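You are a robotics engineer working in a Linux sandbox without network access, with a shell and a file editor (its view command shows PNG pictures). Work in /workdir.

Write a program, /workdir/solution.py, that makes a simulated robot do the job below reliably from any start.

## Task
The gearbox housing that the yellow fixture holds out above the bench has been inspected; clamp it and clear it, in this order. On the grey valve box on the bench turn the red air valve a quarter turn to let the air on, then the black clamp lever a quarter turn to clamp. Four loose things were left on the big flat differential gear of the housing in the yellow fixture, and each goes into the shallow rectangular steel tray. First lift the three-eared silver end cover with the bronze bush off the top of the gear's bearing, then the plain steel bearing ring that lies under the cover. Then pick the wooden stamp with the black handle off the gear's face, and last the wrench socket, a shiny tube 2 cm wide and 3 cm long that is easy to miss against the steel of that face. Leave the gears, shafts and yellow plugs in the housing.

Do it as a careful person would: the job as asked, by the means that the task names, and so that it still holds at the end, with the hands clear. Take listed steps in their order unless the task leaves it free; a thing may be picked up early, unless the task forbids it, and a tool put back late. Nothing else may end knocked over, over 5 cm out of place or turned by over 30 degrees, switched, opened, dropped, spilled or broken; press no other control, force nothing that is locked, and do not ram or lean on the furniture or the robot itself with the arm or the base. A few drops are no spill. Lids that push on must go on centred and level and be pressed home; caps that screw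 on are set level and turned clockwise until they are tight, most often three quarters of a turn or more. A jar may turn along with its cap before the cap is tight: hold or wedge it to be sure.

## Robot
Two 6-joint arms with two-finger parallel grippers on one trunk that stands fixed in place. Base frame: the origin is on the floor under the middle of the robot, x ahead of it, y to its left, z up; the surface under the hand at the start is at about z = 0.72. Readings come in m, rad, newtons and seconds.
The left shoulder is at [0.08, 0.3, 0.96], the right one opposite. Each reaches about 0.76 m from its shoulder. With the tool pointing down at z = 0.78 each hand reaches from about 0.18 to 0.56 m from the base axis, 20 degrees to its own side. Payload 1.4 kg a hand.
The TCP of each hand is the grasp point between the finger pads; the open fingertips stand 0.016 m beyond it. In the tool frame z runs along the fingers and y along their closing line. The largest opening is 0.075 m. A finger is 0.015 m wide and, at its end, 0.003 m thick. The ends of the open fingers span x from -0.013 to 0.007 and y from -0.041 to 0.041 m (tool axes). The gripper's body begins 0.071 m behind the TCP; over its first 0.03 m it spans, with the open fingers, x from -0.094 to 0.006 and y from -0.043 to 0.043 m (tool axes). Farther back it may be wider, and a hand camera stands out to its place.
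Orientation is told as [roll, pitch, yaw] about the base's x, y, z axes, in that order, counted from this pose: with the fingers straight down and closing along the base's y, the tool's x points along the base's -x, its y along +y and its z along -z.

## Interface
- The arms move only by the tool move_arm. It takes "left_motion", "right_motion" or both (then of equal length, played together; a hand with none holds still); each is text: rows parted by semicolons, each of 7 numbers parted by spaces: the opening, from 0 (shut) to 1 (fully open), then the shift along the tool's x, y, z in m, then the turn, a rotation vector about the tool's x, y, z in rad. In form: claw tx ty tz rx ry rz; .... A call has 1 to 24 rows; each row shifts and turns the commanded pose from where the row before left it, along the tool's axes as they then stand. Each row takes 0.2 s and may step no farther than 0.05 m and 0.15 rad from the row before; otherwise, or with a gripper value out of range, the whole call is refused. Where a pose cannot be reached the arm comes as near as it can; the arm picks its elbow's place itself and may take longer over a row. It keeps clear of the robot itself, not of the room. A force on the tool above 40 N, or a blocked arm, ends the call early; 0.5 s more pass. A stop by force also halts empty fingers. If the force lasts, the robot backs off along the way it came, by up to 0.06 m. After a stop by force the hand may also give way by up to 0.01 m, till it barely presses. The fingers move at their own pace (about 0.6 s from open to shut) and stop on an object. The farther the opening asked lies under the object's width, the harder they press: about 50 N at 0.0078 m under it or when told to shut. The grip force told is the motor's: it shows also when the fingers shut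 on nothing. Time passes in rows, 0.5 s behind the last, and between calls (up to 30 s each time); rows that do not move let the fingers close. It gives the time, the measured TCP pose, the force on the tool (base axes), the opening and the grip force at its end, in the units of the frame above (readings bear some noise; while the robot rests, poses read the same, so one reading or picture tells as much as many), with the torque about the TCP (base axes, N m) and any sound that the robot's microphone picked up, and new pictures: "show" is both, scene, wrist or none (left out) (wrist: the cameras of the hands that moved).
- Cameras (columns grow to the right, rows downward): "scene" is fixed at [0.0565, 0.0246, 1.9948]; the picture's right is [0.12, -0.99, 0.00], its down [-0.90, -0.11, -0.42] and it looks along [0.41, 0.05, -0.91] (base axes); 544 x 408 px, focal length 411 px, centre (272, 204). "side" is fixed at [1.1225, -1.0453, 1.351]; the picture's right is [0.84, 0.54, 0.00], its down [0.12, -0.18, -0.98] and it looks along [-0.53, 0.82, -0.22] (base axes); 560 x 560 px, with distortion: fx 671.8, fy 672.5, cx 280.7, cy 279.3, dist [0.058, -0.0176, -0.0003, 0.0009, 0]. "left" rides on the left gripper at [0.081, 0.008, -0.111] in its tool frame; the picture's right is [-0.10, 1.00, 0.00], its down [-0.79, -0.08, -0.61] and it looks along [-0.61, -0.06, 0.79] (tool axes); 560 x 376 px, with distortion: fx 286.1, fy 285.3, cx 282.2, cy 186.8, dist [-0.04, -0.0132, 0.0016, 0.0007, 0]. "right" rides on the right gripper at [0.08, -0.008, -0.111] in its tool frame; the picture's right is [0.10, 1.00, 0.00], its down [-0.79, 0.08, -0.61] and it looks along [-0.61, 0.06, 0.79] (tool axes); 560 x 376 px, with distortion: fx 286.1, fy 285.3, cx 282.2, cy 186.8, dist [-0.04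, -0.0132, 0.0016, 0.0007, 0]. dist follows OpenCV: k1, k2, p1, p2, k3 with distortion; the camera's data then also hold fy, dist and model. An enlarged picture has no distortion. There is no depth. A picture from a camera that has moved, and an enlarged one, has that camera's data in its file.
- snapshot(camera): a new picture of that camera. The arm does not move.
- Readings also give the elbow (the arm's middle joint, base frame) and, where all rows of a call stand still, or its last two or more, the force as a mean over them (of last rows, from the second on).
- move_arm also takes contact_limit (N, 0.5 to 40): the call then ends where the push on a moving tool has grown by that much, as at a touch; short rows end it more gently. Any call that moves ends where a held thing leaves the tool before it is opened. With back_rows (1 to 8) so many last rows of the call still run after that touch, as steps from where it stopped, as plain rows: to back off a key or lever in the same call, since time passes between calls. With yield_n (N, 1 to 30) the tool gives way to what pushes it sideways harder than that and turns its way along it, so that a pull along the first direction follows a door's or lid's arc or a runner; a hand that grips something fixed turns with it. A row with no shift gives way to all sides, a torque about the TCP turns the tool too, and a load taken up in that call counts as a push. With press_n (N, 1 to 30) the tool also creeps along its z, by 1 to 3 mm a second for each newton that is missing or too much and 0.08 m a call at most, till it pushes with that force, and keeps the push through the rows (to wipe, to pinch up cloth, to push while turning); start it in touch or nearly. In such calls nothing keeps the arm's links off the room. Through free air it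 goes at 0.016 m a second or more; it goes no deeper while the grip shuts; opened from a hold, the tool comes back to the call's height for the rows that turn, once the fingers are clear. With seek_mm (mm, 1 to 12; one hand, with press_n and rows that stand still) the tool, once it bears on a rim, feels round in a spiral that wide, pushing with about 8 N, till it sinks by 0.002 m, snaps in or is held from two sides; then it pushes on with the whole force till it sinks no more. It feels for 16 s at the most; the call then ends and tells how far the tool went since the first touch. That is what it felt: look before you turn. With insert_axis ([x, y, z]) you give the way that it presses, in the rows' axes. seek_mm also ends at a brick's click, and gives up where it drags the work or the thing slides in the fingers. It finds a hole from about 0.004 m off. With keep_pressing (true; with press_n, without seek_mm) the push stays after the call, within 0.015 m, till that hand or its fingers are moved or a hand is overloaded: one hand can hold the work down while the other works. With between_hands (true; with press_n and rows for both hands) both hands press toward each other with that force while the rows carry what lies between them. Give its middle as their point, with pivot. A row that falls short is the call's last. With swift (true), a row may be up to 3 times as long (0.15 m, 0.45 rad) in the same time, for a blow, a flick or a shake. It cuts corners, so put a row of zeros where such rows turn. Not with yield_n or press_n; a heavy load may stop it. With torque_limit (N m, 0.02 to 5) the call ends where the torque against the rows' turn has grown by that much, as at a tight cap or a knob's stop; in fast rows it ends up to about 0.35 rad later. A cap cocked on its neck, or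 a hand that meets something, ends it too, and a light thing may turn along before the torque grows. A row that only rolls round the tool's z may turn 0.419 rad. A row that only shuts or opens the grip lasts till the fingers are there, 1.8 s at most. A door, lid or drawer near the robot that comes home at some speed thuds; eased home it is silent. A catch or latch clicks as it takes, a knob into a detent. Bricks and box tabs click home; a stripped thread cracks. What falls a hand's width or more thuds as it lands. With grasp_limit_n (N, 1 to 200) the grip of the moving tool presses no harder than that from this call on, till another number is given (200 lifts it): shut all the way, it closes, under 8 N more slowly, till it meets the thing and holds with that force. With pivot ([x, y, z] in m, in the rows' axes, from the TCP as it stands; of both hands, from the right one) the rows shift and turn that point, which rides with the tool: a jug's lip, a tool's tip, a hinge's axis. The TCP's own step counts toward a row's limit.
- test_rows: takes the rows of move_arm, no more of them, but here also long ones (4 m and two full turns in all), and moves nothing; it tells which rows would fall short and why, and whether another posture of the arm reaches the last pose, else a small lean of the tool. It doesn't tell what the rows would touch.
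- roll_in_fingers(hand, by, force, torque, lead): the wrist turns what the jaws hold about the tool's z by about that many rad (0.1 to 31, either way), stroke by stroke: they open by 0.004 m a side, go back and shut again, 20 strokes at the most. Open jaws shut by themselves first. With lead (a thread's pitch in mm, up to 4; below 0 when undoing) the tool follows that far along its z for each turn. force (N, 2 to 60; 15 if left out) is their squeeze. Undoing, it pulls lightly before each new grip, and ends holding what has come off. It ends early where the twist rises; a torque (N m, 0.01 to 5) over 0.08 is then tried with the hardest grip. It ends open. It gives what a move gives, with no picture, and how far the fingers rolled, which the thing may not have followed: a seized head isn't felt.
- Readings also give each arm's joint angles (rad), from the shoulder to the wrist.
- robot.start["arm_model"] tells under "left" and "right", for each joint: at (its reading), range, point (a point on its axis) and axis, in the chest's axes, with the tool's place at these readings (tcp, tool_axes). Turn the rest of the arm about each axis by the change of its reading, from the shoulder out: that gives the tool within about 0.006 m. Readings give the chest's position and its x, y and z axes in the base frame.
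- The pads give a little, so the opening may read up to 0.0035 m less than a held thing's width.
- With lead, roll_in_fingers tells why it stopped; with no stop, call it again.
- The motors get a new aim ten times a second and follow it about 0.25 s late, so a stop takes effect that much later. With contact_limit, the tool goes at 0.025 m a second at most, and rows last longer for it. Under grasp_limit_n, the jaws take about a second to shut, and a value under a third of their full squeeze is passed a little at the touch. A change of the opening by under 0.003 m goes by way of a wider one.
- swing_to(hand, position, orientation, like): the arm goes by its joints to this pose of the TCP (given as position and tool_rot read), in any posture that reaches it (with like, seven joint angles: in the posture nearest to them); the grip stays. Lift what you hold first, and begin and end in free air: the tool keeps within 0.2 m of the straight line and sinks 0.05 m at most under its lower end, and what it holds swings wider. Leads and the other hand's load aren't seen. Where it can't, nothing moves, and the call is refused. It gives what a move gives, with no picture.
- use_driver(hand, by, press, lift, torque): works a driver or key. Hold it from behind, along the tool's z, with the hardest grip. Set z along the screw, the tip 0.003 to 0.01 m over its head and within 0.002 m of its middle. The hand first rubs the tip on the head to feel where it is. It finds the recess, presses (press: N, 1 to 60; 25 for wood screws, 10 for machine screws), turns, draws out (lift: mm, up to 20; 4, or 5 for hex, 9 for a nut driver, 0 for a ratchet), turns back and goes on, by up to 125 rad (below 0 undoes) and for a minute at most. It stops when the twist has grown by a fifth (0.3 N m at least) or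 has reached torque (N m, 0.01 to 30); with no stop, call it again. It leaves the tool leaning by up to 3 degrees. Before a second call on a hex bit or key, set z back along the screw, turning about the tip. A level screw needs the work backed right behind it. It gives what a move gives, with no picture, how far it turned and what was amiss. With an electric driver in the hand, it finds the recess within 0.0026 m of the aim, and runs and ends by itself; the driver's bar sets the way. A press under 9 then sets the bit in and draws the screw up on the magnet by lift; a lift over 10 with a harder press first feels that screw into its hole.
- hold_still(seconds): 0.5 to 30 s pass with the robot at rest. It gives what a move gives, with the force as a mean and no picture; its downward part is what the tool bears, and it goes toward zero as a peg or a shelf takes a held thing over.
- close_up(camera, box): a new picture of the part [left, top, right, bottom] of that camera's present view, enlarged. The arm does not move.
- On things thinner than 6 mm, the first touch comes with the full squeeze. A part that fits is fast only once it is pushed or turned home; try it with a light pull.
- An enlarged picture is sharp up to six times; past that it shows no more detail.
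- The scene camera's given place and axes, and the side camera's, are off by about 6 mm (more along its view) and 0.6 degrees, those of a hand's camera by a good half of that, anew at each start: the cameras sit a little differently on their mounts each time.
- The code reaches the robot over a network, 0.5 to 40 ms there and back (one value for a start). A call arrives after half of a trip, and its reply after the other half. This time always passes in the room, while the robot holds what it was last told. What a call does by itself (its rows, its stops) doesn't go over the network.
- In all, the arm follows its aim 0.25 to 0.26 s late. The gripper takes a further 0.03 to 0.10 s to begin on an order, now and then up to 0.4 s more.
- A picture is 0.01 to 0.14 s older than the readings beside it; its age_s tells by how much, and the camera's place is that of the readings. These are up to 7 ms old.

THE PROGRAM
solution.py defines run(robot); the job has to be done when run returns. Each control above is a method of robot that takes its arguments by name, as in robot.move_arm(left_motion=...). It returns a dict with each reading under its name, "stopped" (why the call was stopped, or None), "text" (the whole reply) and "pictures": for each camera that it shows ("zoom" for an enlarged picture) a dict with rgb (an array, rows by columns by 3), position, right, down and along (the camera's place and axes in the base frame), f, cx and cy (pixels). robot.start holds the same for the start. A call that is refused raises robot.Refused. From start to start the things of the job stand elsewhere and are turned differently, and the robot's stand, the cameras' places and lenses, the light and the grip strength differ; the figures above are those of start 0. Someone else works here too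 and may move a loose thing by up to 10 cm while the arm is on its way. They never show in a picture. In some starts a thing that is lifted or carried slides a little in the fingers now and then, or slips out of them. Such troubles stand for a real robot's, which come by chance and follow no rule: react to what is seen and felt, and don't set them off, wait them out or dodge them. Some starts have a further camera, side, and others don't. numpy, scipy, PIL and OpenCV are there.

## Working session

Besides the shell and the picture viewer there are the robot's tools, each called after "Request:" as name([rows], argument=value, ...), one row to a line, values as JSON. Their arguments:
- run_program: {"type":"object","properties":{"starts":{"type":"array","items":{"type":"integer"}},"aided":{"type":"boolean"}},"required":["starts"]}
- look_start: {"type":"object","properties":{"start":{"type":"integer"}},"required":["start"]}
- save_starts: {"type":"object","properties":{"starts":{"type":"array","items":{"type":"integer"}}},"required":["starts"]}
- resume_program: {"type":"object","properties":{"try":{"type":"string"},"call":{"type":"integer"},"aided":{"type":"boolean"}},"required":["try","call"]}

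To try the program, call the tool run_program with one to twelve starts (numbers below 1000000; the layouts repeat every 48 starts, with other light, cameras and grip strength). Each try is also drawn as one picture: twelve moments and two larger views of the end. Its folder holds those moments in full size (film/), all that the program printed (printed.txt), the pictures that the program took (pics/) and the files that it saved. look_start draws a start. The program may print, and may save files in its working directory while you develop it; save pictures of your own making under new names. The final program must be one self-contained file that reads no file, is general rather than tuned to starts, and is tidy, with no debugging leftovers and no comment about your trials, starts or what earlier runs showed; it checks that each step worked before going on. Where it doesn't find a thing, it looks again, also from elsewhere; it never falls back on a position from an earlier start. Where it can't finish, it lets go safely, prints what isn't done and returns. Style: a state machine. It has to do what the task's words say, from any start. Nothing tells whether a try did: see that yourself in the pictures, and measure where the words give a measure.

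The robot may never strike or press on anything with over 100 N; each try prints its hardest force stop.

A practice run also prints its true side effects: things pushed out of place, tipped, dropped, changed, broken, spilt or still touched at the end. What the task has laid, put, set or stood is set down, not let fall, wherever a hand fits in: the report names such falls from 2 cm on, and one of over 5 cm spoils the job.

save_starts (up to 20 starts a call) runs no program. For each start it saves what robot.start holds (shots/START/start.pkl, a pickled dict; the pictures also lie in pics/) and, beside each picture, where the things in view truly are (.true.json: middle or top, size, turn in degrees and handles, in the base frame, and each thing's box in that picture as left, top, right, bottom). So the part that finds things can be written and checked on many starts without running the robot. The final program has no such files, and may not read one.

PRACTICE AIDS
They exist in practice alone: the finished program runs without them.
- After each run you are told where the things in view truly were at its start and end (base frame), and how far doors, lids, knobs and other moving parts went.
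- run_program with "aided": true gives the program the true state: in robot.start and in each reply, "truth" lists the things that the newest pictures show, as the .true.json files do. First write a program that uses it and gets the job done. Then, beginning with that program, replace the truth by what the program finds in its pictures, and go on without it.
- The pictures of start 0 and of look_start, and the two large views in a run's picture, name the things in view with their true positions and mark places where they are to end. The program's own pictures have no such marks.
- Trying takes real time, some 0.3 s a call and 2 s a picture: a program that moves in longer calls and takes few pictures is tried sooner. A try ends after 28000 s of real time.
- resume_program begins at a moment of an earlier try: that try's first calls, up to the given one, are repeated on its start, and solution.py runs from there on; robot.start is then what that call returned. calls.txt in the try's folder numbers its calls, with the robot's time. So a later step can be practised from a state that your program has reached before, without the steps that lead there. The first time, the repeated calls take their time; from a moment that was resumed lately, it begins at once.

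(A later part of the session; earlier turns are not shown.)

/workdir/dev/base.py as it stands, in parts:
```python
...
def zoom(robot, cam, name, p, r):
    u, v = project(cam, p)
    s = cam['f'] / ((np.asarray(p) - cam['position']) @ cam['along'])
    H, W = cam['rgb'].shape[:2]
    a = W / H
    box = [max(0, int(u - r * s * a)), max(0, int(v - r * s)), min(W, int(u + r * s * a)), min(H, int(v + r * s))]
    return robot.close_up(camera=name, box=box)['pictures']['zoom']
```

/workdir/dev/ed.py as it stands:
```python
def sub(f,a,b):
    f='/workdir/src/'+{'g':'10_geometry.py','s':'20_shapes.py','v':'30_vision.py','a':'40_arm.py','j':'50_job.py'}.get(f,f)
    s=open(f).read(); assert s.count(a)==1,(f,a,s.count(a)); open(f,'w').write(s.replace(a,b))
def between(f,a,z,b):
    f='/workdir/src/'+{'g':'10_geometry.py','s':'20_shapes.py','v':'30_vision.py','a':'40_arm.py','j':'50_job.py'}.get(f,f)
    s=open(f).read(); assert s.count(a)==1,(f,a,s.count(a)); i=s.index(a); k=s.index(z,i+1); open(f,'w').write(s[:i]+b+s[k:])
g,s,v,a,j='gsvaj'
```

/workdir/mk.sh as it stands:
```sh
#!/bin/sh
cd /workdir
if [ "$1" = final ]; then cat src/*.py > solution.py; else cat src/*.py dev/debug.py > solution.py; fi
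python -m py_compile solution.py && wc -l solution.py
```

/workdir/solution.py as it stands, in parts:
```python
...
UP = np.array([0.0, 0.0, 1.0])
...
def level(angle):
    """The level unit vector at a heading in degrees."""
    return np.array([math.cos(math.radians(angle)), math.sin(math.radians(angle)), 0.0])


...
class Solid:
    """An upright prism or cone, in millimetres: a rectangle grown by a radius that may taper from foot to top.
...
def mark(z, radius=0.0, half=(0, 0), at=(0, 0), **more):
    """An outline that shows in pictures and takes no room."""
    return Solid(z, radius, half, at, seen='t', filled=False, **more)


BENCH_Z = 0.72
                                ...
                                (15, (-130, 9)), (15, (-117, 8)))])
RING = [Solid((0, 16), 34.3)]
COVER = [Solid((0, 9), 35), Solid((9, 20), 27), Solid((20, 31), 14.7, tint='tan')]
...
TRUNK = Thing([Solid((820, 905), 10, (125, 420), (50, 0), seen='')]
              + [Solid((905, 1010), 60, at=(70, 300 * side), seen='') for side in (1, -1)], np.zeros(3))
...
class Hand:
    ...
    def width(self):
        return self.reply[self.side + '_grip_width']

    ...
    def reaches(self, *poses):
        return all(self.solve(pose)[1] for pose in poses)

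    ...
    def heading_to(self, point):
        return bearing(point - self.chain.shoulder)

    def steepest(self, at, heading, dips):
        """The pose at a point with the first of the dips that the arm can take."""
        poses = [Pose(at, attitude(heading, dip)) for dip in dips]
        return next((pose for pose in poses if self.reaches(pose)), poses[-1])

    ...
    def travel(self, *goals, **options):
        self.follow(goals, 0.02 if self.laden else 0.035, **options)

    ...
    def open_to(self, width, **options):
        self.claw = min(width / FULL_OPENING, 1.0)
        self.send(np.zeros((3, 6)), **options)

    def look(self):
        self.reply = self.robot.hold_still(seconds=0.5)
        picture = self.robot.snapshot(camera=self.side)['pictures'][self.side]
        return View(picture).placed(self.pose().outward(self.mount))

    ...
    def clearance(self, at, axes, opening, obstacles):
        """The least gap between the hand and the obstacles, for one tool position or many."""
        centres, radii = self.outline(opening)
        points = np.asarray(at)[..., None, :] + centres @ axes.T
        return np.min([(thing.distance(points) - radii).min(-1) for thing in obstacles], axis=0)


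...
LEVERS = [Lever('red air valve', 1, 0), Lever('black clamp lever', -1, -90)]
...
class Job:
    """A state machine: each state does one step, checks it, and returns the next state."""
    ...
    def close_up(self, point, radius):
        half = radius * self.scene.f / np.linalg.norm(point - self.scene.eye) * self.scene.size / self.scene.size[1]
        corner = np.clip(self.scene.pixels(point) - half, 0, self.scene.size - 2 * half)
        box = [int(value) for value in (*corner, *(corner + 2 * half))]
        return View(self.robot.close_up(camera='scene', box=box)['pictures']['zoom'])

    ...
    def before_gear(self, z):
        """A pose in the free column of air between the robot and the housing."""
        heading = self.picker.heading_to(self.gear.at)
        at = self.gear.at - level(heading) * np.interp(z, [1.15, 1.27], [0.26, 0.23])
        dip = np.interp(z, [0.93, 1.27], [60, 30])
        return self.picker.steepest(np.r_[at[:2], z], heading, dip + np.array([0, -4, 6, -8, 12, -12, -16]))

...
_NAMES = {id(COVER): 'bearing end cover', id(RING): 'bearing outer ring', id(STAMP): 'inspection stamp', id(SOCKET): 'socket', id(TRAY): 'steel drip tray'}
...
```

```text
truly, at the end (base frame, m): red air valve middle [0.365, -0.548, 0.794], turned to 90.0 degrees (shut 0.0, open 90.0); black clamp lever middle [0.254, -0.637, 0.794], turned to -0.0 degrees (shut 0.0, open 90.0); bearing end cover middle [0.449, -0.288, 0.899], turned -122.0 degrees; steel drip tray middle [0.247, -0.301, 0.732], turned -41.0 degrees; bearing outer ring middle [0.656, -0.303, 1.209], turned -135.0 degrees; inspection stamp middle [0.579, -0.282, 1.195], turned -105.0 degrees; socket middle [0.642, -0.23, 1.175], turned -135.0 degrees; bronze bush middle [0.457, -0.288, 0.906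], slid to -0.0 (shut 0.0, open 0.011); taper roller bearing middle [0.537, -0.325, 0.735], turned -75.0 degrees; taper roller bearing middle [0.481, -0.382, 0.735], turned -45.0 degrees; taper roller bearing middle [0.594, -0.269, 0.735], turned -105.0 degrees; blue parts tray middle [0.601, -0.332, 0.729], turned -135.0 degrees; short-pinion output shaft middle [0.614, -0.422, 1.082], turned -67.0 degrees; taper roller bearing middle [0.651, -0.212, 0.735], turned -135.0 degrees; differential gear middle [0.656, -0.303, 1.111], turned -84.0 degrees; gearbox housing middle [0.69, -0.381, 1.061], turned -84.0 degrees
truly, parts that move: red air valve turns from 0 (shut) to 90 (open) degrees: 0 at the start, 0 to 90 on the way, 90 at the end; black clamp lever turns from 0 (shut) to 90 (open) degrees: 90 at the start, -0 to 90 on the way, -0 at the end; plugs drawer slides from 0 (shut) to 360 (open) mm: 0 at the start, 0 to 0 on the way, 0 at the end; bronze bush slides from 0 (shut) to 11 (open) mm: 0 at the start, 0 to 0 on the way, -0 at the end; yellow clamp jaw slides from -3 (shut) to 40 (open) mm: 0.7 at the start, 0.7 to 0.7 on the way, 0.7 at the end
Setback: the right arm stopped in row 9 (right hand): the arm was blocked (forearm on something outside); the commanded pose is now the measured one.
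Setback: the right arm stopped in row 8 (right hand): the arm was blocked (forearm on something outside); the commanded pose is now the measured one.
Setback: the right arm stopped in row 8 (right hand): the arm was blocked (forearm on something outside); the commanded pose is now the measured one.
Setback: the right arm stopped in row 8 (right hand): the arm was blocked (forearm on something outside); the commanded pose is now the measured one.
Setback: the right arm stopped in row 8 (right hand): the arm was blocked (forearm on something outside); the commanded pose is now the measured one.
Setback: the right arm stopped in row 8 (right hand): the arm was blocked (forearm on something outside); the commanded pose is now the measured one.
Not done: the end cover.
Not done: the bearing ring.
Not done: the stamp.
Not done: the socket.
[168.7] END real 321

start 105: the program ran to its end; ended at 354 s after 210 calls; force stops 0; side effects: none; picture: runs/038_start105/film.png
truly, at the start (base frame, m): red air valve middle [0.58, -0.096, 0.794], turned to 0.0 degrees (shut 0.0, open 90.0); black clamp lever middle [0.596, -0.205, 0.794], turned to 90.0 degrees (shut 0.0, open 90.0); bearing end cover middle [0.63, 0.296, 1.227], turned -90.0 degrees; steel drip tray middle [0.362, -0.097, 0.732], turned -71.0 degrees; bearing outer ring middle [0.627, 0.299, 1.209], turned -90.0 degrees; inspection stamp middle [0.558, 0.258, 1.195], turned -59.0 degrees; socket middle [0.565, 0.34, 1.175], turned -90.0 degrees; taper roller bearing middle [0.56, 0.28, 0.735], turned -60.0 degrees; taper roller bearing middle [0.56, 0.36, 0.735], turned -90.0 degrees; taper roller bearing middle [0.56, 0.2, 0.735], turned -30.0 degrees; taper roller bearing middle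 [0.56, 0.12, 0.735], turned 0.0 degrees; blue parts tray middle [0.61, 0.24, 0.729], turned -90.0 degrees; gauge power key middle [0.628, -0.58, 0.855], slid to -0.0 (shut 0.0, open 0.002); gauge plunger middle [0.64, -0.58, 0.801], slid to -0.0 (shut 0.0, open 0.037); differential gear middle [0.627, 0.299, 1.111], turned -39.0 degrees; plugs drawer middle [0.386, -0.02, 0.597], slid to 0.0 (shut 0.0, open 0.36)
truly, at the end (base frame, m): red air valve middle [0.596, -0.08, 0.794], turned to 90.0 degrees (shut 0.0, open 90.0); black clamp lever middle [0.58, -0.221, 0.794], turned to -0.0 degrees (shut 0.0, open 90.0); bearing end cover middle [0.405, -0.101, 0.734], turned -142.0 degrees; steel drip tray middle [0.362, -0.097, 0.732], turned -71.0 degrees; bearing outer ring middle [0.305, -0.096, 0.732], turned -120.0 degrees; inspection stamp middle [0.315, -0.161, 0.758], turned -123.0 degrees; socket middle [0.397, -0.013, 0.738], turned -163.0 degrees; taper roller bearing middle [0.56, 0.28, 0.735], turned -60.0 degrees; taper roller bearing middle [0.56, 0.2, 0.735], turned -30.0 degrees; differential gear middle [0.627, 0.299, 1.111], turned -39.0 degrees; blue parts tray middle [0.61, 0.24, 0.729], turned -90.0 degrees; taper roller bearing middle [0.56, 0.12, 0.735], turned 0.0 degrees; short-pinion output shaft middle [0.682, 0.185, 1.082], turned -22.0 degrees; gauge power key middle [0.628, -0.58, 0.855], slid to -0.0 (shut 0.0, open 0.002); bolts drawer middle [0.386, -0.52, 0.597], slid to 0.0 (shut 0.0, open 0.36); gearbox housing middle [0.706, 0.268, 1.061], turned -39.0 degrees
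truly, parts that move: red air valve turns from 0 (shut) to 90 (open) degrees: 0 at the start, 0 to 90 on the way, 90 at the end; black clamp lever turns from 0 (shut) to 90 (open) degrees: 90 at the start, -0 to 90 on the way, -0 at the end; gauge power key slides from 0 (shut) to 2 (open) mm: -0 at the start, -0 to -0 on the way, -0 at the end; gauge plunger slides from 0 (shut) to 37 (open) mm: -0 at the start, -0 to -0 on the way, -0 at the end; plugs drawer slides from 0 (shut) to 360 (open) mm: 0 at the start, 0 to 0 on the way, 0 at the end; bronze bush slides from 0 (shut) to 11 (open) mm: 0 at the start, 0 to 0 on the way, 0 at the end; yellow clamp jaw slides from -3 (shut) to 40 (open) mm: 0.7 at the start, 0.7 to 0.7 on the way, 0.7 at the end; bolts drawer slides from 0 (shut) to 360 (open) mm: 0 at the start, 0 to 0 on the way, 0 at the end
[354.2] END real 583

start 107: the program ran to its end; ended at 133 s after 97 calls; force stops 0; side effects: end cover was dropped, not set down; picture: runs/038_start107/film.png
truly, at the start (base frame, m): red air valve middle [0.58, -0.096, 0.794], turned to 0.0 degrees (shut 0.0, open 90.0); black clamp lever middle [0.596, -0.205, 0.794], turned to 90.0 degrees (shut 0.0, open 90.0); bearing end cover middle [0.63, 0.296, 1.227], turned -90.0 degrees; steel drip tray middle [0.361, -0.131, 0.732], turned 41.0 degrees; bearing outer ring middle [0.627, 0.299, 1.209], turned -90.0 degrees; inspection stamp middle [0.558, 0.258, 1.195], turned -59.0 degrees; socket middle [0.565, 0.34, 1.175], turned -90.0 degrees; taper roller bearing middle [0.56, 0.28, 0.735], turned -60.0 degrees; taper roller bearing middle [0.56, 0.36, 0.735], turned -90.0 degrees; taper roller bearing middle [0.56, 0.2, 0.735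], turned -30.0 degrees; taper roller bearing middle [0.56, 0.12, 0.735], turned 0.0 degrees; blue parts tray middle [0.61, 0.24, 0.729], turned -90.0 degrees; bolts drawer middle [0.386, -0.52, 0.597], slid to 0.0 (shut 0.0, open 0.36); gauge power key middle [0.628, -0.58, 0.855], slid to -0.0 (shut 0.0, open 0.002); gauge plunger middle [0.64, -0.58, 0.801], slid to -0.0 (shut 0.0, open 0.037); differential gear middle [0.627, 0.299, 1.111], turned -39.0 degrees
truly, at the end (base frame, m): red air valve middle [0.596, -0.08, 0.794], turned to 90.0 degrees (shut 0.0, open 90.0); black clamp lever middle [0.58, -0.221, 0.794], turned to -0.0 degrees (shut 0.0, open 90.0); bearing end cover middle [0.441, 0.302, 0.741], turned -29.0 degrees; steel drip tray middle [0.361, -0.131, 0.732], turned 41.0 degrees; bearing outer ring middle [0.627, 0.299, 1.209], turned -90.0 degrees; inspection stamp middle [0.558, 0.259, 1.195], turned -59.0 degrees; socket middle [0.565, 0.34, 1.175], turned -90.0 degrees; differential gear middle [0.627, 0.299, 1.111], turned -39.0 degrees; short-pinion output shaft middle [0.682, 0.185, 1.082], turned -22.0 degrees; gauge power key middle [0.628, -0.58, 0.855], slid to -0.0 (shut 0.0, open 0.002); bolts drawer middle [0.386, -0.52, 0.597], slid to 0.0 (shut 0.0, open 0.36); wide-gear output shaft middle [0.758, 0.311, 1.079], turned -5.0 degrees; gearbox housing middle [0.706, 0.268, 1.061], turned -39.0 degrees; gauge plunger middle [0.64, -0.58, 0.801], slid to -0.0 (shut 0.0, open 0.037); yellow dust plug middle [0.743, 0.103, 1.151], turned -66.0 degrees; input shaft middle [0.786, 0.223, 1.125], turned 12.0 degrees
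truly, parts that move: red air valve turns from 0 (shut) to 90 (open) degrees: 0 at the start, 0 to 90 on the way, 90 at the end; black clamp lever turns from 0 (shut) to 90 (open) degrees: 90 at the start, -0 to 90 on the way, -0 at the end; bolts drawer slides from 0 (shut) to 360 (open) mm: 0 at the start, 0 to 0 on the way, 0 at the end; gauge power key slides from 0 (shut) to 2 (open) mm: -0 at the start, -0 to -0 on the way, -0 at the end; gauge plunger slides from 0 (shut) to 37 (open) mm: -0 at the start, -0 to -0 on the way, -0 at the end; plugs drawer slides from 0 (shut) to 360 (open) mm: 0 at the start, 0 to 0 on the way, 0 at the end; bronze bush slides from 0 (shut) to 11 (open) mm: 0 at the start, 0 to 0 on the way, 0 at the end; yellow clamp jaw slides from -3 (shut) to 40 (open) mm: 0.7 at the start, 0.7 to 0.7 on the way, 0.7 at the end
Setback: the left arm stopped in row 13 (left hand): the held thing left the tool; the commanded pose is now the measured one.
Setback: the end cover is not on the gear.
Setback: the end cover is not on the gear.
Setback: the end cover is not on the gear.
Setback: the end cover is not on the gear.
Setback: the end cover is not on the gear.
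Not done: the end cover.
Not done: the bearing ring.
Not done: the stamp.
Not done: the socket.
[133.3] END real 227

start 110: the program ran to its end; ended at 417 s after 251 calls; force stops 0; side effects: none; picture: runs/038_start110/film.png
truly, at the start (base frame, m): red air valve middle [0.63, -0.146, 0.794], turned to 0.0 degrees (shut 0.0, open 90.0); black clamp lever middle [0.646, -0.255, 0.794], turned to 90.0 degrees (shut 0.0, open 90.0); bearing end cover middle [0.68, 0.246, 1.227], turned -90.0 degrees; steel drip tray middle [0.384, -0.053, 0.732], turned -93.0 degrees; bearing outer ring middle [0.677, 0.249, 1.209], turned -90.0 degrees; inspection stamp middle [0.608, 0.208, 1.195], turned -59.0 degrees; socket middle [0.615, 0.29, 1.175], turned -90.0 degrees; taper roller bearing middle [0.61, 0.31, 0.735], turned -90.0 degrees; taper roller bearing middle [0.61, 0.23, 0.735], turned -60.0 degrees; taper roller bearing middle [0.61, 0.15, 0.735], turned -30.0 degrees; blue parts tray middle [0.66, 0.19, 0.729], turned -90.0 degrees; taper roller bearing middle [0.61, 0.07, 0.735], turned 0.0 degrees; plugs drawer middle [0.436, -0.07, 0.597], slid to 0.0 (shut 0.0, open 0.36); differential gear middle [0.677, 0.249, 1.111], turned -39.0 degrees; bolts drawer middle [0.436, -0.57, 0.597], slid to 0.0 (shut 0.0, open 0.36); short-pinion output shaft middle [0.732, 0.135, 1.082], turned -22.0 degrees
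truly, at the end (base frame, m): red air valve middle [0.646, -0.13, 0.794], turned to 90.0 degrees (shut 0.0, open 90.0); black clamp lever middle [0.63, -0.271, 0.794], turned to -0.0 degrees (shut 0.0, open 90.0); bearing end cover middle [0.431, -0.085, 0.734], turned -137.0 degrees; steel drip tray middle [0.384, -0.053, 0.732], turned -93.0 degrees; bearing outer ring middle [0.344, -0.036, 0.732], turned -123.0 degrees; inspection stamp middle [0.317, -0.094, 0.758], turned -90.0 degrees; socket middle [0.451, -0.012, 0.738], turned -123.0 degrees; taper roller bearing middle [0.61, 0.23, 0.735], turned -60.0 degrees; taper roller bearing middle [0.61, 0.31, 0.735], turned -90.0 degrees; taper roller bearing middle [0.61, 0.15, 0.735], turned -30.0 degrees; differential gear middle [0.677, 0.249, 1.111], turned -39.0 degrees; blue parts tray middle [0.66, 0.19, 0.729], turned -90.0 degrees; taper roller bearing middle [0.61, 0.07, 0.735], turned 0.0 degrees; short-pinion output shaft middle [0.732, 0.135, 1.082], turned -22.0 degrees; bronze bush middle [0.431, -0.085, 0.745], slid to 0.0 (shut 0.0, open 0.011); gearbox housing middle [0.756, 0.218, 1.061], turned -39.0 degrees
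truly, parts that move: red air valve turns from 0 (shut) to 90 (open) degrees: 0 at the start, 0 to 90 on the way, 90 at the end; black clamp lever turns from 0 (shut) to 90 (open) degrees: 90 at the start, -0 to 90 on the way, -0 at the end; plugs drawer slides from 0 (shut) to 360 (open) mm: 0 at the start, 0 to 0 on the way, 0 at the end; bolts drawer slides from 0 (shut) to 360 (open) mm: 0 at the start, 0 to 0 on the way, 0 at the end; gauge plunger slides from 0 (shut) to 37 (open) mm: -0 at the start, -0 to -0 on the way, -0 at the end; gauge lifting lever turns from 0 (shut) to 60 (open) degrees: -0 at the start, -0 to -0 on the way, -0 at the end; bronze bush slides from 0 (shut) to 11 (open) mm: 0 at the start, 0 to 0 on the way, 0 at the end; yellow clamp jaw slides from -3 (shut) to 40 (open) mm: 0.7 at the start, 0.7 to 0.7 on the way, 0.7 at the end
[417.1] END real 660

start 116: the program ran to its end; ended at 429 s after 251 calls; force stops 0; side effects: none; picture: runs/038_start116/film.png
truly, at the start (base frame, m): red air valve middle [0.63, -0.096, 0.794], turned to 0.0 degrees (shut 0.0, open 90.0); black clamp lever middle [0.646, -0.205, 0.794], turned to 90.0 degrees (shut 0.0, open 90.0); bearing end cover middle [0.68, 0.296, 1.227], turned -90.0 degrees; steel drip tray middle [0.389, -0.117, 0.732], turned 1.0 degrees; bearing outer ring middle [0.677, 0.299, 1.209], turned -90.0 degrees; inspection stamp middle [0.608, 0.258, 1.195], turned -59.0 degrees; socket middle [0.615, 0.34, 1.175], turned -90.0 degrees; taper roller bearing middle [0.61, 0.28, 0.735], turned -60.0 degrees; taper roller bearing middle [0.61, 0.36, 0.735], turned -90.0 degrees; taper roller bearing middle [0.61, 0.2, 0.735], turned -30.0 degrees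; blue parts tray middle [0.66, 0.24, 0.729], turned -90.0 degrees; taper roller bearing middle [0.61, 0.12, 0.735], turned 0.0 degrees; bolts drawer middle [0.436, -0.52, 0.597], slid to 0.0 (shut 0.0, open 0.36); differential gear middle [0.677, 0.299, 1.111], turned -39.0 degrees; gauge power key middle [0.678, -0.58, 0.855], slid to -0.0 (shut 0.0, open 0.002); plugs drawer middle [0.436, -0.02, 0.597], slid to 0.0 (shut 0.0, open 0.36)
truly, at the end (base frame, m): red air valve middle [0.646, -0.08, 0.794], turned to 90.0 degrees (shut 0.0, open 90.0); black clamp lever middle [0.631, -0.221, 0.794], turned to 4.0 degrees (shut 0.0, open 90.0); bearing end cover middle [0.407, -0.162, 0.734], turned -151.0 degrees; steel drip tray middle [0.389, -0.117, 0.732], turned 1.0 degrees; bearing outer ring middle [0.372, -0.072, 0.732], turned -127.0 degrees; inspection stamp middle [0.432, -0.05, 0.758], turned -81.0 degrees; socket middle [0.339, -0.136, 0.738], turned -131.0 degrees; taper roller bearing middle [0.61, 0.28, 0.735], turned -60.0 degrees; taper roller bearing middle [0.61, 0.36, 0.735], turned -90.0 degrees; taper roller bearing middle [0.61, 0.2, 0.735], turned -30.0 degrees; differential gear middle [0.677, 0.299, 1.111], turned -39.0 degrees; blue parts tray middle [0.66, 0.24, 0.729], turned -90.0 degrees; taper roller bearing middle [0.61, 0.12, 0.735], turned 0.0 degrees; short-pinion output shaft middle [0.732, 0.185, 1.082], turned -22.0 degrees; gearbox housing middle [0.756, 0.268, 1.061], turned -39.0 degrees; wide-gear output shaft middle [0.808, 0.311, 1.079], turned -5.0 degrees
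truly, parts that move: red air valve turns from 0 (shut) to 90 (open) degrees: 0 at the start, 0 to 90 on the way, 90 at the end; black clamp lever turns from 0 (shut) to 90 (open) degrees: 90 at the start, 4 to 90 on the way, 4 at the end; bolts drawer slides from 0 (shut) to 360 (open) mm: 0 at the start, 0 to 0 on the way, 0 at the end; gauge power key slides from 0 (shut) to 2 (open) mm: -0 at the start, -0 to -0 on the way, -0 at the end; plugs drawer slides from 0 (shut) to 360 (open) mm: 0 at the start, 0 to 0 on the way, 0 at the end; gauge plunger slides from 0 (shut) to 37 (open) mm: -0 at the start, -0 to -0 on the way, -0 at the end; gauge lifting lever turns from 0 (shut) to 60 (open) degrees: -0 at the start, -0 to -0 on the way, -0 at the end; bronze bush slides from 0 (shut) to 11 (open) mm: 0 at the start, 0 to 0 on the way, 0 at the end
[428.8] END real 705

start 131: the program ran to its end; ended at 257 s after 163 calls; force stops 0; side effects: none; picture: runs/038_start131/film.png
truly, at the start (base frame, m): red air valve middle [0.58, -0.046, 0.794], turned to 0.0 degrees (shut 0.0, open 90.0); black clamp lever middle [0.596, -0.155, 0.794], turned to 90.0 degrees (shut 0.0, open 90.0); bearing end cover middle [0.63, 0.346, 1.227], turned -90.0 degrees; steel drip tray middle [0.406, -0.059, 0.732], turned 4.0 degrees; bearing outer ring middle [0.627, 0.349, 1.209], turned -90.0 degrees; inspection stamp middle [0.558, 0.308, 1.195], turned -59.0 degrees; socket middle [0.565, 0.39, 1.175], turned -90.0 degrees; taper roller bearing middle [0.56, 0.33, 0.735], turned -60.0 degrees; taper roller bearing middle [0.56, 0.25, 0.735], turned -30.0 degrees; taper roller bearing middle [0.56, 0.41, 0.735], turned -90.0 degrees; gauge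 power key middle [0.628, -0.53, 0.855], slid to -0.0 (shut 0.0, open 0.002); taper roller bearing middle [0.56, 0.17, 0.735], turned 0.0 degrees; gauge plunger middle [0.64, -0.53, 0.801], slid to -0.0 (shut 0.0, open 0.037); blue parts tray middle [0.61, 0.29, 0.729], turned -90.0 degrees; gauge lifting lever middle [0.645, -0.574, 0.858], turned to -0.0 degrees (shut 0.0, open 60.0); differential gear middle [0.627, 0.349, 1.111], turned -39.0 degrees
truly, at the end (base frame, m): red air valve middle [0.596, -0.03, 0.794], turned to 90.0 degrees (shut 0.0, open 90.0); black clamp lever middle [0.58, -0.171, 0.794], turned to -0.0 degrees (shut 0.0, open 90.0); bearing end cover middle [0.428, -0.105, 0.734], turned -144.0 degrees; steel drip tray middle [0.406, -0.059, 0.732], turned 4.0 degrees; bearing outer ring middle [0.627, 0.349, 1.209], turned -90.0 degrees; inspection stamp middle [0.583, 0.28, 1.195], turned -32.0 degrees; socket middle [0.565, 0.39, 1.175], turned -90.0 degrees; differential gear middle [0.627, 0.349, 1.111], turned -39.0 degrees; short-pinion output shaft middle [0.682, 0.235, 1.082], turned -22.0 degrees; gauge power key middle [0.628, -0.53, 0.855], slid to -0.0 (shut 0.0, open 0.002); gauge lifting lever middle [0.645, -0.574, 0.858], turned to -0.0 degrees (shut 0.0, open 60.0); yellow dust plug middle [0.743, 0.153, 1.151], turned -66.0 degrees; bolts drawer middle [0.386, -0.47, 0.597], slid to 0.0 (shut 0.0, open 0.36); gearbox housing middle [0.706, 0.318, 1.061], turned -39.0 degrees; gauge plunger middle [0.64, -0.53, 0.801], slid to -0.0 (shut 0.0, open 0.037); wide-gear output shaft middle [0.758, 0.361, 1.079], turned -5.0 degrees
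truly, parts that move: red air valve turns from 0 (shut) to 90 (open) degrees: 0 at the start, 0 to 90 on the way, 90 at the end; black clamp lever turns from 0 (shut) to 90 (open) degrees: 90 at the start, -0 to 90 on the way, -0 at the end; gauge power key slides from 0 (shut) to 2 (open) mm: -0 at the start, -0 to -0 on the way, -0 at the end; gauge plunger slides from 0 (shut) to 37 (open) mm: -0 at the start, -0 to -0 on the way, -0 at the end; gauge lifting lever turns from 0 (shut) to 60 (open) degrees: -0 at the start, -0 to -0 on the way, -0 at the end; plugs drawer slides from 0 (shut) to 360 (open) mm: 0 at the start, 0 to 0 on the way, 0 at the end; bronze bush slides from 0 (shut) to 11 (open) mm: 0 at the start, 0 to 0 on the way, -0 at the end; yellow clamp jaw slides from -3 (shut) to 40 (open) mm: 0.7 at the start, 0.7 to 0.7 on the way, 0.7 at the end
Setback: the bearing ring is not on the gear.
Setback: the bearing ring is not on the gear.
Setback: the bearing ring is not on the gear.
Setback: the bearing ring is not on the gear.
Setback: the bearing ring is not on the gear.
Not done: the bearing ring.
Not done: the stamp.
Not done: the socket.
[256.8] END real 457
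```

```bash
cd /workdir; for s in 55 131 67 61; do echo "== $s"; grep -n -B7 -A3 -m1 TROUBLE runs/038_start$s/log.txt | cut -c1-215; done; echo; grep -E "seek other2|STATE turn" runs/038_start116/log.txt | cut -c1-150; for d in runs/038_*; do echo -n "$d: "; grep "register tray" $d/log.txt | awk '{for(i=1;i<=NF;i++) if($i=="e") printf "%s ", $(i+1)}'; echo; done
```

```text
== 55
231-[288.4]     TRUTH inspection stamp [262.  75. 860.] -124.0 [0.823, 0.898]
232-[288.4]   register tray 44 e 0.43 off [5.4 6.4 5.6] [-2.3  1.  -0. ] change [0.7 0.1 1.4] [0.1 0.3 0.3] q [ 0.6 -0.1 -0.   1.   2.4  0.5] [5.4 1.2 4.7]
233-[288.4] STATE lay_down stamp real 485
234-[288.4]   plan_place [264.5 -32.1 778. ] heading -95 dip 32 gap 14.2 local [-42.8  63.8  58. ]
235-[296.3]   move [264.5 -32.1 858. ] dip 32 miss [-1.1  3.  -2.3] lag [-0.7  1.1 -0.9] w 22.7 elbow 2.396
236-[296.3]     TRUTH inspection stamp [260. -34. 834.] -155.0 [0.795, 0.872]
237-[296.3]   register tray 45 e 0.00 off [0. 0. 0.] [-0. -0.  0.] change [-6.1 -3.3 -0.8] [ 1.2 -1.8  0.8] q [0. 0. 0. 0. 0. 0.] [0. 0. 0.]
238:[296.3] TROUBLE the left hand does not recognise what is before it
239-[296.3] STATE recover stamp real 496
240-[296.3] STATE carry stamp real 496
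241-[306.8]   move [372.3 324.5 950. ] dip 58 miss [ 3.1 -0.2  0.6] lag [2.1 0.5 0.1] w 22.7 elbow 2.161
== 131
194-[246.4]   jaws 0.6666666666666667 0.0495 F [-0.7  1.  -0.7]
195-[248.8]   move [ 539.2  250.8 1243.1] dip 20 miss [-1.5  3.2 10.5] lag [-2.4  0.7  3.9] w 49.5 elbow 0.539
196-[248.8] STATE view_gear bearing ring real 436
197-[250.6]   move [ 396.   323.9 1270. ] dip 26 miss [-1.5 -1.3  3.6] lag [-3.7 -0.7  7.3] w 74.5 elbow 1.007
198-[250.6]     TRUTH inspection stamp [ 583.  280. 1195.] -32.0 [1.161, 1.229]
199-[250.6]   seek bearing outer ring [35] at [631.1 348.3] yaw 0 moved [5.8 6.6] e 0.33 t 0.00
200-[250.6]   seek bearing outer ring [36] at [631.1 348.3] yaw 0 moved [5.8 6.6] e 0.33 t 0.00
201:[250.6] TROUBLE the bearing ring is not on the gear
202-[250.6] STATE recover bearing ring real 441
203-[250.6] STATE view_gear bearing ring real 441
204-[252.2]   move [ 396.   323.9 1270. ] dip 26 miss [ 1.7  0.3 -4.1] lag [-2.1 -0.4  3.3] w 74.5 elbow 1.004
== 67
114-[120.2]   move [ 424.8 -305.8 1270. ] dip 30 miss [-4.5 -1.  -4.1] lag [-5.9 -0.3 18.3] w 28.9 elbow 0.827
115-[120.2] STATE carry end cover real 205
116-[124.4]   move [ 394.8 -306.8  950. ] dip 58 miss [ 11.    0.5 -16. ] lag [5.1 0.2 2.3] w 28.9 elbow 2.1
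117-[124.4]     TRUTH bearing end cover [ 371. -306.  943.] -124.0 [0.891, 0.994]
118-[124.4]   seek steel drip tray [] at [ 259.4 -300.4] yaw -41 moved [ 6.3 -4.4] e 0.30 t 0.00
119-[124.4]   seek steel drip tray [] at [ 723.4 -232.4] yaw 69 moved [ 303.4 -232.4] e 0.33 t 0.00
120-[129.4]   STOP stopped in row 9 (right hand): the arm was blocked (forearm on something outside); the commanded pose is now the measured one
121:[129.4] TROUBLE the right arm stopped in row 9 (right hand): the arm was blocked (forearm on something outside); the commanded pose is now the measured one
122-[129.4] STATE recover end cover real 227
123-[129.4] STATE carry end cover real 227
124-[133.6]   move [ 394.8 -306.8  950. ] dip 58 miss [-5.4 -1.6  4.6] lag [-5.4 -1.6  4.6] w 28.9 elbow 2.108
== 61
194-[228.1]   move [357.1 120.9 821.3] dip 40 miss [-0.2  1.1  0.4] lag [ 2.6 -2.1  2.4] w 68.0 elbow 2.759
195-[228.1]     TRUTH bearing outer ring [347. 119. 815.] -90.0 [0.784, 0.846]
196-[228.1]   register tray 36 e 0.49 off [ 12.4  10.  -11.1] [1.5 4.7 0.7] change [-3.8  3.5  0.1] [0.1 0.  0.3] q [-0.5  0.9  0.1  3.8 -1.5 -1.4] [25.5  2.4  4.7]
197-[231.0]   move [357.1 120.9 801.3] dip 40 miss [-0.1  0.   0.7] lag [ 2.5 -2.2  3.1] w 68.0 elbow 2.78
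198-[232.2]   move [357.1 120.9 786.8] dip 40 miss [ 0.9 -0.8  0.5] lag [ 3.3 -3.   3.6] w 68.0 elbow 2.784
199-[233.8]   move [357.1 120.9 758.8] dip 40 miss [ 2.1 -0.1  0.5] lag [ 5.4 -3.   4.2] w 68.0 elbow 2.786
200-[235.4]   STOP stopped in row 4 (left hand): the held thing left the tool; the commanded pose is now the measured one
201:[235.4] TROUBLE the left arm stopped in row 4 (left hand): the held thing left the tool; the commanded pose is now the measured one
202-[235.4] STATE recover bearing ring real 409
203-[238.0]   move [356.6 120.1 812.4] dip 40 miss [ 7.9 -4.9  9.3] lag [ 7.3 -4.6  9.9] w 65.8 elbow 2.777
204-[238.0] STATE carry bearing ring real 411

[  6.2]   seek other2 [5] at [626.5 -84.6] yaw -92 moved [0. 0.] e 0.66 t 1.00
[  6.2] STATE turn_lever end cover real 18
[ 35.3]   seek other2 [7] at [626.5 -84.6] yaw 0 moved [0. 0.] e 0.68 t 1.00
[ 35.3] STATE turn_lever end cover real 61
[ 57.4]   seek other2 [9] at [ 627.3 -209.6] yaw -57 moved [0. 0.] e 0.51 t 0.78
[ 57.4] STATE turn_lever end cover real 100
[ 78.5]   seek other2 [11] at [ 627.3 -209.6] yaw -87 moved [0. 0.] e 0.64 t 0.83
runs/038_start105: 0.42 0.62 0.48 0.46 0.71 0.52 0.43 0.66 0.49 0.46 0.63 0.47 
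runs/038_start107: 
runs/038_start110: 0.34 0.73 0.45 0.38 0.61 0.44 0.39 0.74 0.41 0.39 0.65 0.40 
runs/038_start116: 0.47 0.78 0.48 0.40 0.68 0.47 0.49 0.57 0.41 0.50 0.66 0.45 
runs/038_start131: 0.49 0.50 0.47 
runs/038_start51: 0.62 0.72 0.65 0.46 0.61 0.55 0.60 0.62 0.63 0.60 0.53 0.67 
runs/038_start54: 0.49 0.57 0.57 0.48 0.48 0.50 0.57 0.52 0.53 0.59 0.49 0.56 
runs/038_start55: 0.41 0.60 0.45 0.38 0.67 0.44 0.43 0.00 0.40 0.00 0.41 0.00 0.39 0.00 0.39 0.00 0.38 0.00 
runs/038_start58: 0.48 0.62 0.51 0.46 0.68 0.52 0.52 0.54 0.47 0.54 0.51 0.55 
runs/038_start61: 0.42 0.54 0.54 0.56 0.49 0.58 0.45 0.65 0.39 0.47 0.54 0.41 0.57 0.51 
runs/038_start67: 
runs/038_start84: 0.59 0.67 0.60 0.45 0.73 0.47 0.56 0.58 0.50 0.58 0.64 0.56 
```

```bash
cd /workdir/dev; cat sh.py; python - <<'EOF'
import cv2,numpy as np
ims=[cv2.imread('/workdir/runs/'+p) for p in ('038_start55/d044.jpg','038_start55/d045.jpg','038_start131/d035.jpg','038_start67/film/11_169s.png')]
import glob
print(glob.glob('/workdir/runs/038_start67/film/*'), sorted(glob.glob('/workdir/runs/038_start67/pics/*scene.png')))
ims[3]=cv2.imread(sorted(glob.glob('/workdir/runs/038_start67/pics/*scene.png'))[2])
ims=[cv2.resize(i,(760,540)) for i in ims]
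cv2.imwrite('/tmp/v/a.png',np.vstack([np.hstack(ims[:2]),np.hstack(ims[2:])]))
EOF
```

```text
import sys,cv2,glob,numpy as np
from util import sheet
run=sys.argv[1]; ns=[int(a) for a in sys.argv[2].split(',')]; cols=int(sys.argv[3]) if len(sys.argv)>3 else 3; sc=float(sys.argv[4]) if len(sys.argv)>4 else 0.55
d=glob.glob(f'/workdir/runs/{run}')[0]
ims=[cv2.resize(cv2.imread(glob.glob(f'{d}/**/d{n:03d}.jpg',recursive=True)[0]),None,fx=sc,fy=sc,interpolation=cv2.INTER_AREA) for n in ns]
sheet(ims,cols,'/tmp/v/a.png',rgb=False)
['/workdir/runs/038_start67/film/11_169s.png', '/workdir/runs/038_start67/film/04_62s.png', '/workdir/runs/038_start67/film/07_120s.png', '/workdir/runs/038_start67/film/10_157s.png', '/workdir/runs/038_start67/film/09_141s.png', '/workdir/runs/038_start67/film/08_134s.png', '/workdir/runs/038_start67/film/00_0s.png', '/workdir/runs/038_start67/film/01_18s.png', '/workdir/runs/038_start67/film/02_35s.png', '/workdir/runs/038_start67/film/05_83s.png', '/workdir/runs/038_start67/film/06_100s.png', '/workdir/runs/038_start67/film/03_46s.png'] ['/workdir/runs/038_start67/pics/000_scene.png', '/workdir/runs/038_start67/pics/075_scene.png', '/workdir/runs/038_start67/pics/103_scene.png', '/workdir/runs/038_start67/pics/107_scene.png', '/workdir/runs/038_start67/pics/111_scene.png', '/workdir/runs/038_start67/pics/114_scene.png', '/workdir/runs/038_start67/pics/118_scene.png', '/workdir/runs/038_start67/pics/122_scene.png']
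```

View /tmp/v/a.png

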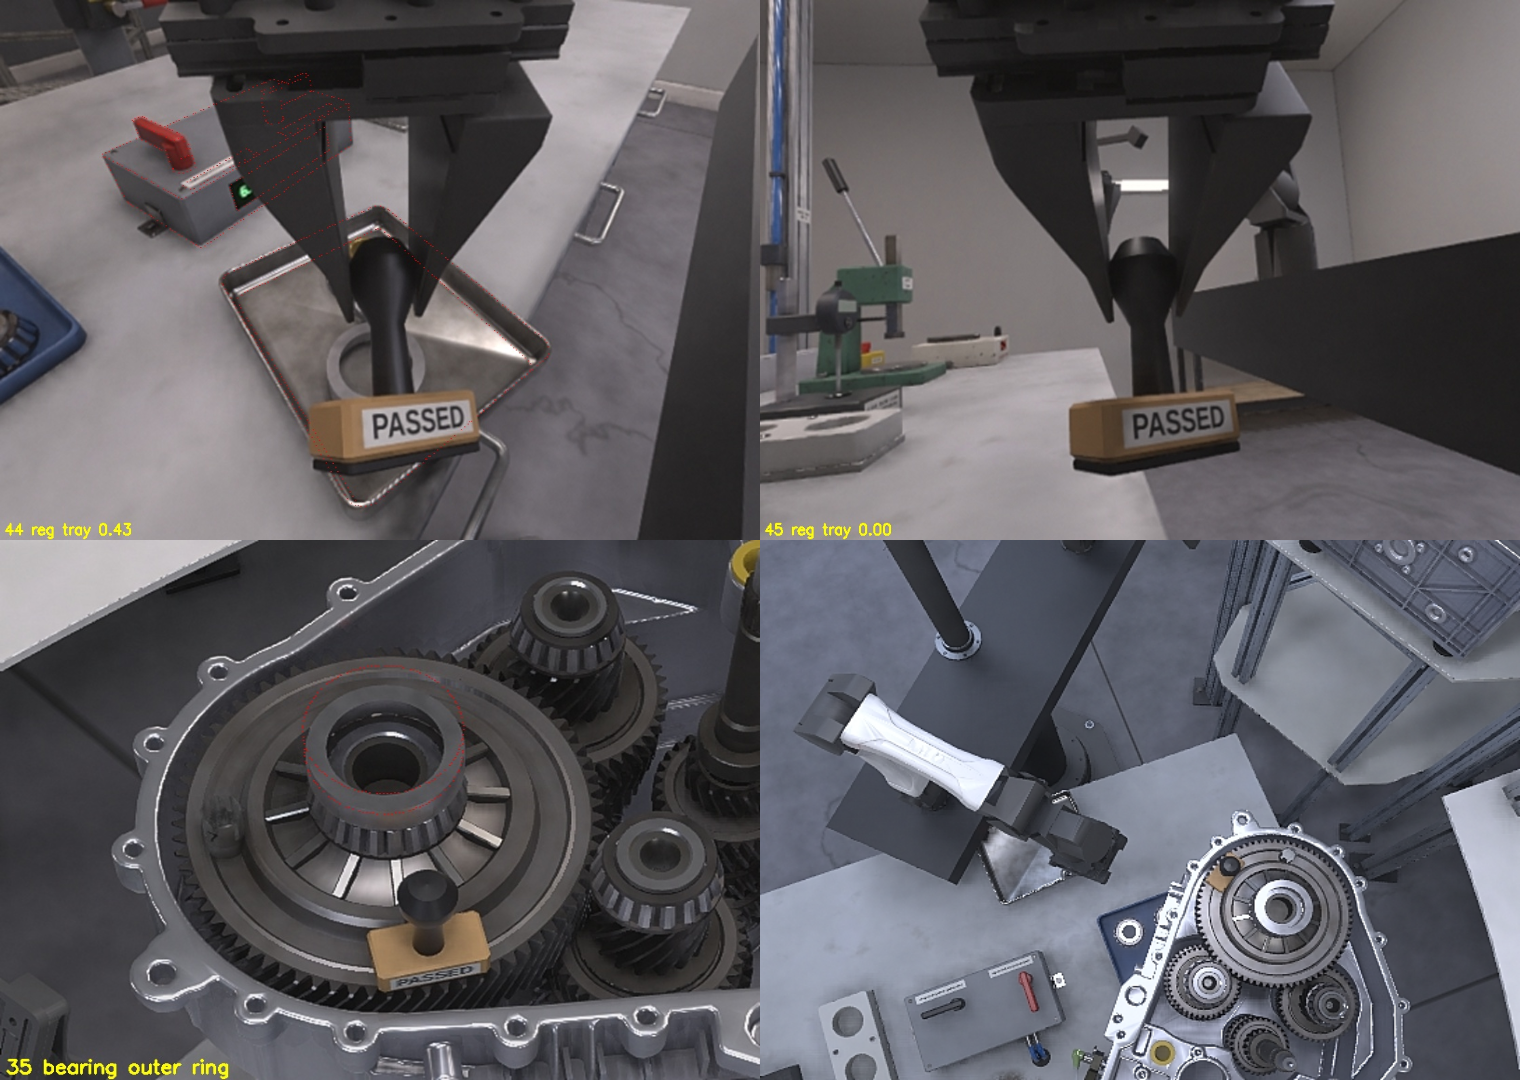

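```bash
cd /workdir; for d in runs/038_*; do echo -n "$d: "; awk '/STATE lay_down/{f=1} /STATE view_gear/{f=0} f&&/seek/{printf "%s:%s(%s) ", $4, $(NF-2), $NF}' $d/log.txt; echo -n " | gear: ";  awk '/STATE view_gear/{f=1} /STATE choose/{f=0} f&&/seek bearing/{printf "%s ", $(NF-2)}' $d/log.txt | cut -c1-40; echo; done; python - <<'EOF'
import cv2,numpy as np,glob
z=sorted(glob.glob('/workdir/runs/038_start51/pics/*zoom.png'))
a=cv2.imread(z[2]); print(a.shape)
s=cv2.imread(sorted(glob.glob('/workdir/runs/038_start107/pics/*scene.png'))[-1])
l=sorted(glob.glob('/workdir/runs/038_start51/d*.jpg'))
import re
log=open('/workdir/runs/038_start51/log.txt').read()
n=[int(x) for x in re.findall(r'seek (?:socket) \[(\d+)\]',log)]; print(n)
b=cv2.imread('/workdir/runs/038_start51/d%03d.jpg'%n[-1])
h,w=a.shape[:2]
ims=[cv2.resize(a[h//8:h*5//8,w//4:w*3//4],(760,570),interpolation=cv2.INTER_CUBIC),cv2.resize(s,(760,570)),cv2.resize(b,(850,570))]
cv2.imwrite('/tmp/v/a.png',np.hstack(ims))
EOF
```

```text
runs/038_start105: end:0.48(0.83) outer:0.78(0.00) stamp:0.50(0.77) [53]:0.32(0.00)  | gear: 0.58 1.13 

runs/038_start107:  | gear: 0.59 0.32 0.32 0.32 0.32 0.32 0.32 0.32 

runs/038_start110: end:0.48(0.82) outer:0.67(0.00) stamp:0.45(0.85) [63]:0.54(0.00)  | gear: 0.50 0.59 0.61 

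runs/038_start116: end:0.47(0.81) outer:0.87(0.00) stamp:0.60(0.85) [63]:0.40(0.00)  | gear: 0.46 0.67 0.66 

runs/038_start131: end:0.42(0.79)  | gear: 0.40 0.44 0.33 0.33 0.34 0.34 0.33 0.33 

runs/038_start51: end:0.48(0.80) outer:0.80(0.00) stamp:0.51(0.71) [55]:0.49(0.00)  | gear: 0.55 0.76 

runs/038_start54: end:0.45(0.77) outer:0.77(0.00) stamp:0.65(0.73) [55]:0.56(0.00)  | gear: 0.55 0.80 

runs/038_start55: end:0.55(0.79) outer:0.73(0.00) drip:0.62(0.00) drip:0.62(0.00) drip:0.62(0.00) drip:0.61(0.00) drip:0.62(0.00)  | gear: 0.44 0.66 

runs/038_start58: end:0.43(0.76) outer:0.88(0.00) stamp:0.61(0.72) [55]:0.27(0.00)  | gear: 0.62 0.64 

runs/038_start61: end:0.47(0.78) drip:0.73(0.00) outer:0.47(0.00) stamp:0.46(0.64) [59]:0.41(0.00)  | gear: 0.52 0.68 

runs/038_start67:  | gear: 0.69 

runs/038_start84: end:0.46(0.81) outer:0.94(0.00) stamp:0.57(0.45) [55]:0.35(0.00)  | gear: 0.56 0.63 

(408, 544, 3)
[55]
```

View /tmp/v/a.png

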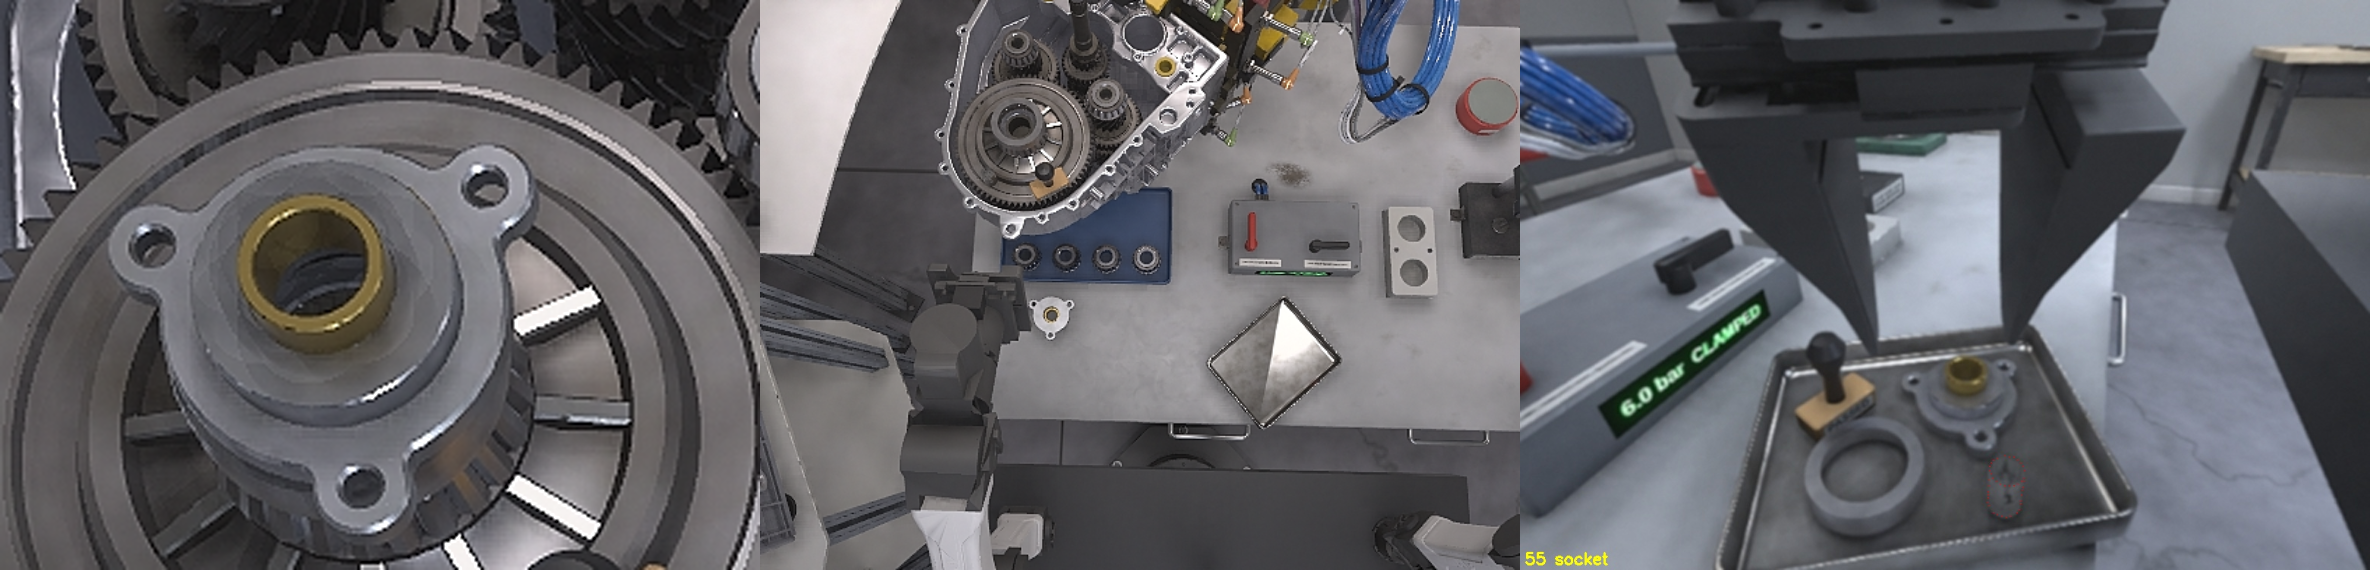

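```bash
cd /workdir; cat > exp/hook_data.py <<'EOF'

# ---- experiment: let each part fall on the way and photograph it
import random as _random
def _skip(self):
    self.turned = list(LEVERS); return self.view_gear
Job.view_levers = _skip
def _drop(self):
    hand, part = self.picker, self.part()
    z = _random.choice([1.27, 1.27, 1.2, 1.1, 0.95])
    ref = self.robot.snapshot(camera='scene')
    hand.travel(*[self.before_gear(h) for h in sorted({max(z, 1.1), z}, reverse=True)])
    hand.laden = False
    hand.open_to(hand.width() + 0.006)
    self.robot.hold_still(seconds=3)
    hand.site = 'tray'
    hand.travel(*[self.before_gear(h) for h in (1.1, 1.27) if h >= z])
    now = self.robot.snapshot(camera='scene')
    t = [t for t in now['truth'] if t['name'] == _NAMES[id(part.shape)]]
    out = dict(part=part.name, z=z, before=self.scene.rgb, ref=ref['pictures']['scene'], now=now['pictures']['scene'], truth=now['truth'], reply={k: x for k, x in hand.reply.items() if k.startswith(('left', 'right'))}, gear=(self.gear.at, self.gear.yaw))
    out['gearzoom'] = vars(self.close_up(self.gear.at, 0.13))
    print(part.name, z, [(q['centre'], q.get('tilt')) for q in t])
    if t and t[0]['centre'][2] > 0.7:
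        at = np.array(t[0]['centre'])
        out['zoom'] = vars(self.close_up(at, 0.1))
        heading = hand.heading_to(at)
        pose = hand.steepest(np.r_[at[:2], BENCH_Z] - level(heading) * 0.05 + UP * 0.11, heading, (66, 60, 54, 72, 78))
        if hand.reaches(pose) and hand.clearance(*pose, 0.075, [self.gear, TRUNK]) > 0.02:
            hand.claw = 1.0
            hand.travel(self.before_gear(1.1), self.before_gear(0.95), pose)
            out['hand'] = vars(hand.look())
    _pk.dump(out, open('drop_%s.pkl' % part.name.split()[-1], 'wb'))
    part.done = True
    return self.view_gear if self.part() else None
Job.carry = _drop
EOF
cd dev; cat > /tmp/p2.py <<'EOF'
from ed import *
sub(s, "RING = [Solid((0, 16), 34.3)]", "RING = [Solid((0, 16), 34.3), mark(16, 25.7)]")
EOF
PYTHONPATH=. python /tmp/p2.py; cd ..; ./mk.sh; cat exp/hook_data.py >> solution.py; python -m py_compile solution.py
```

```text
1255 solution.py
```

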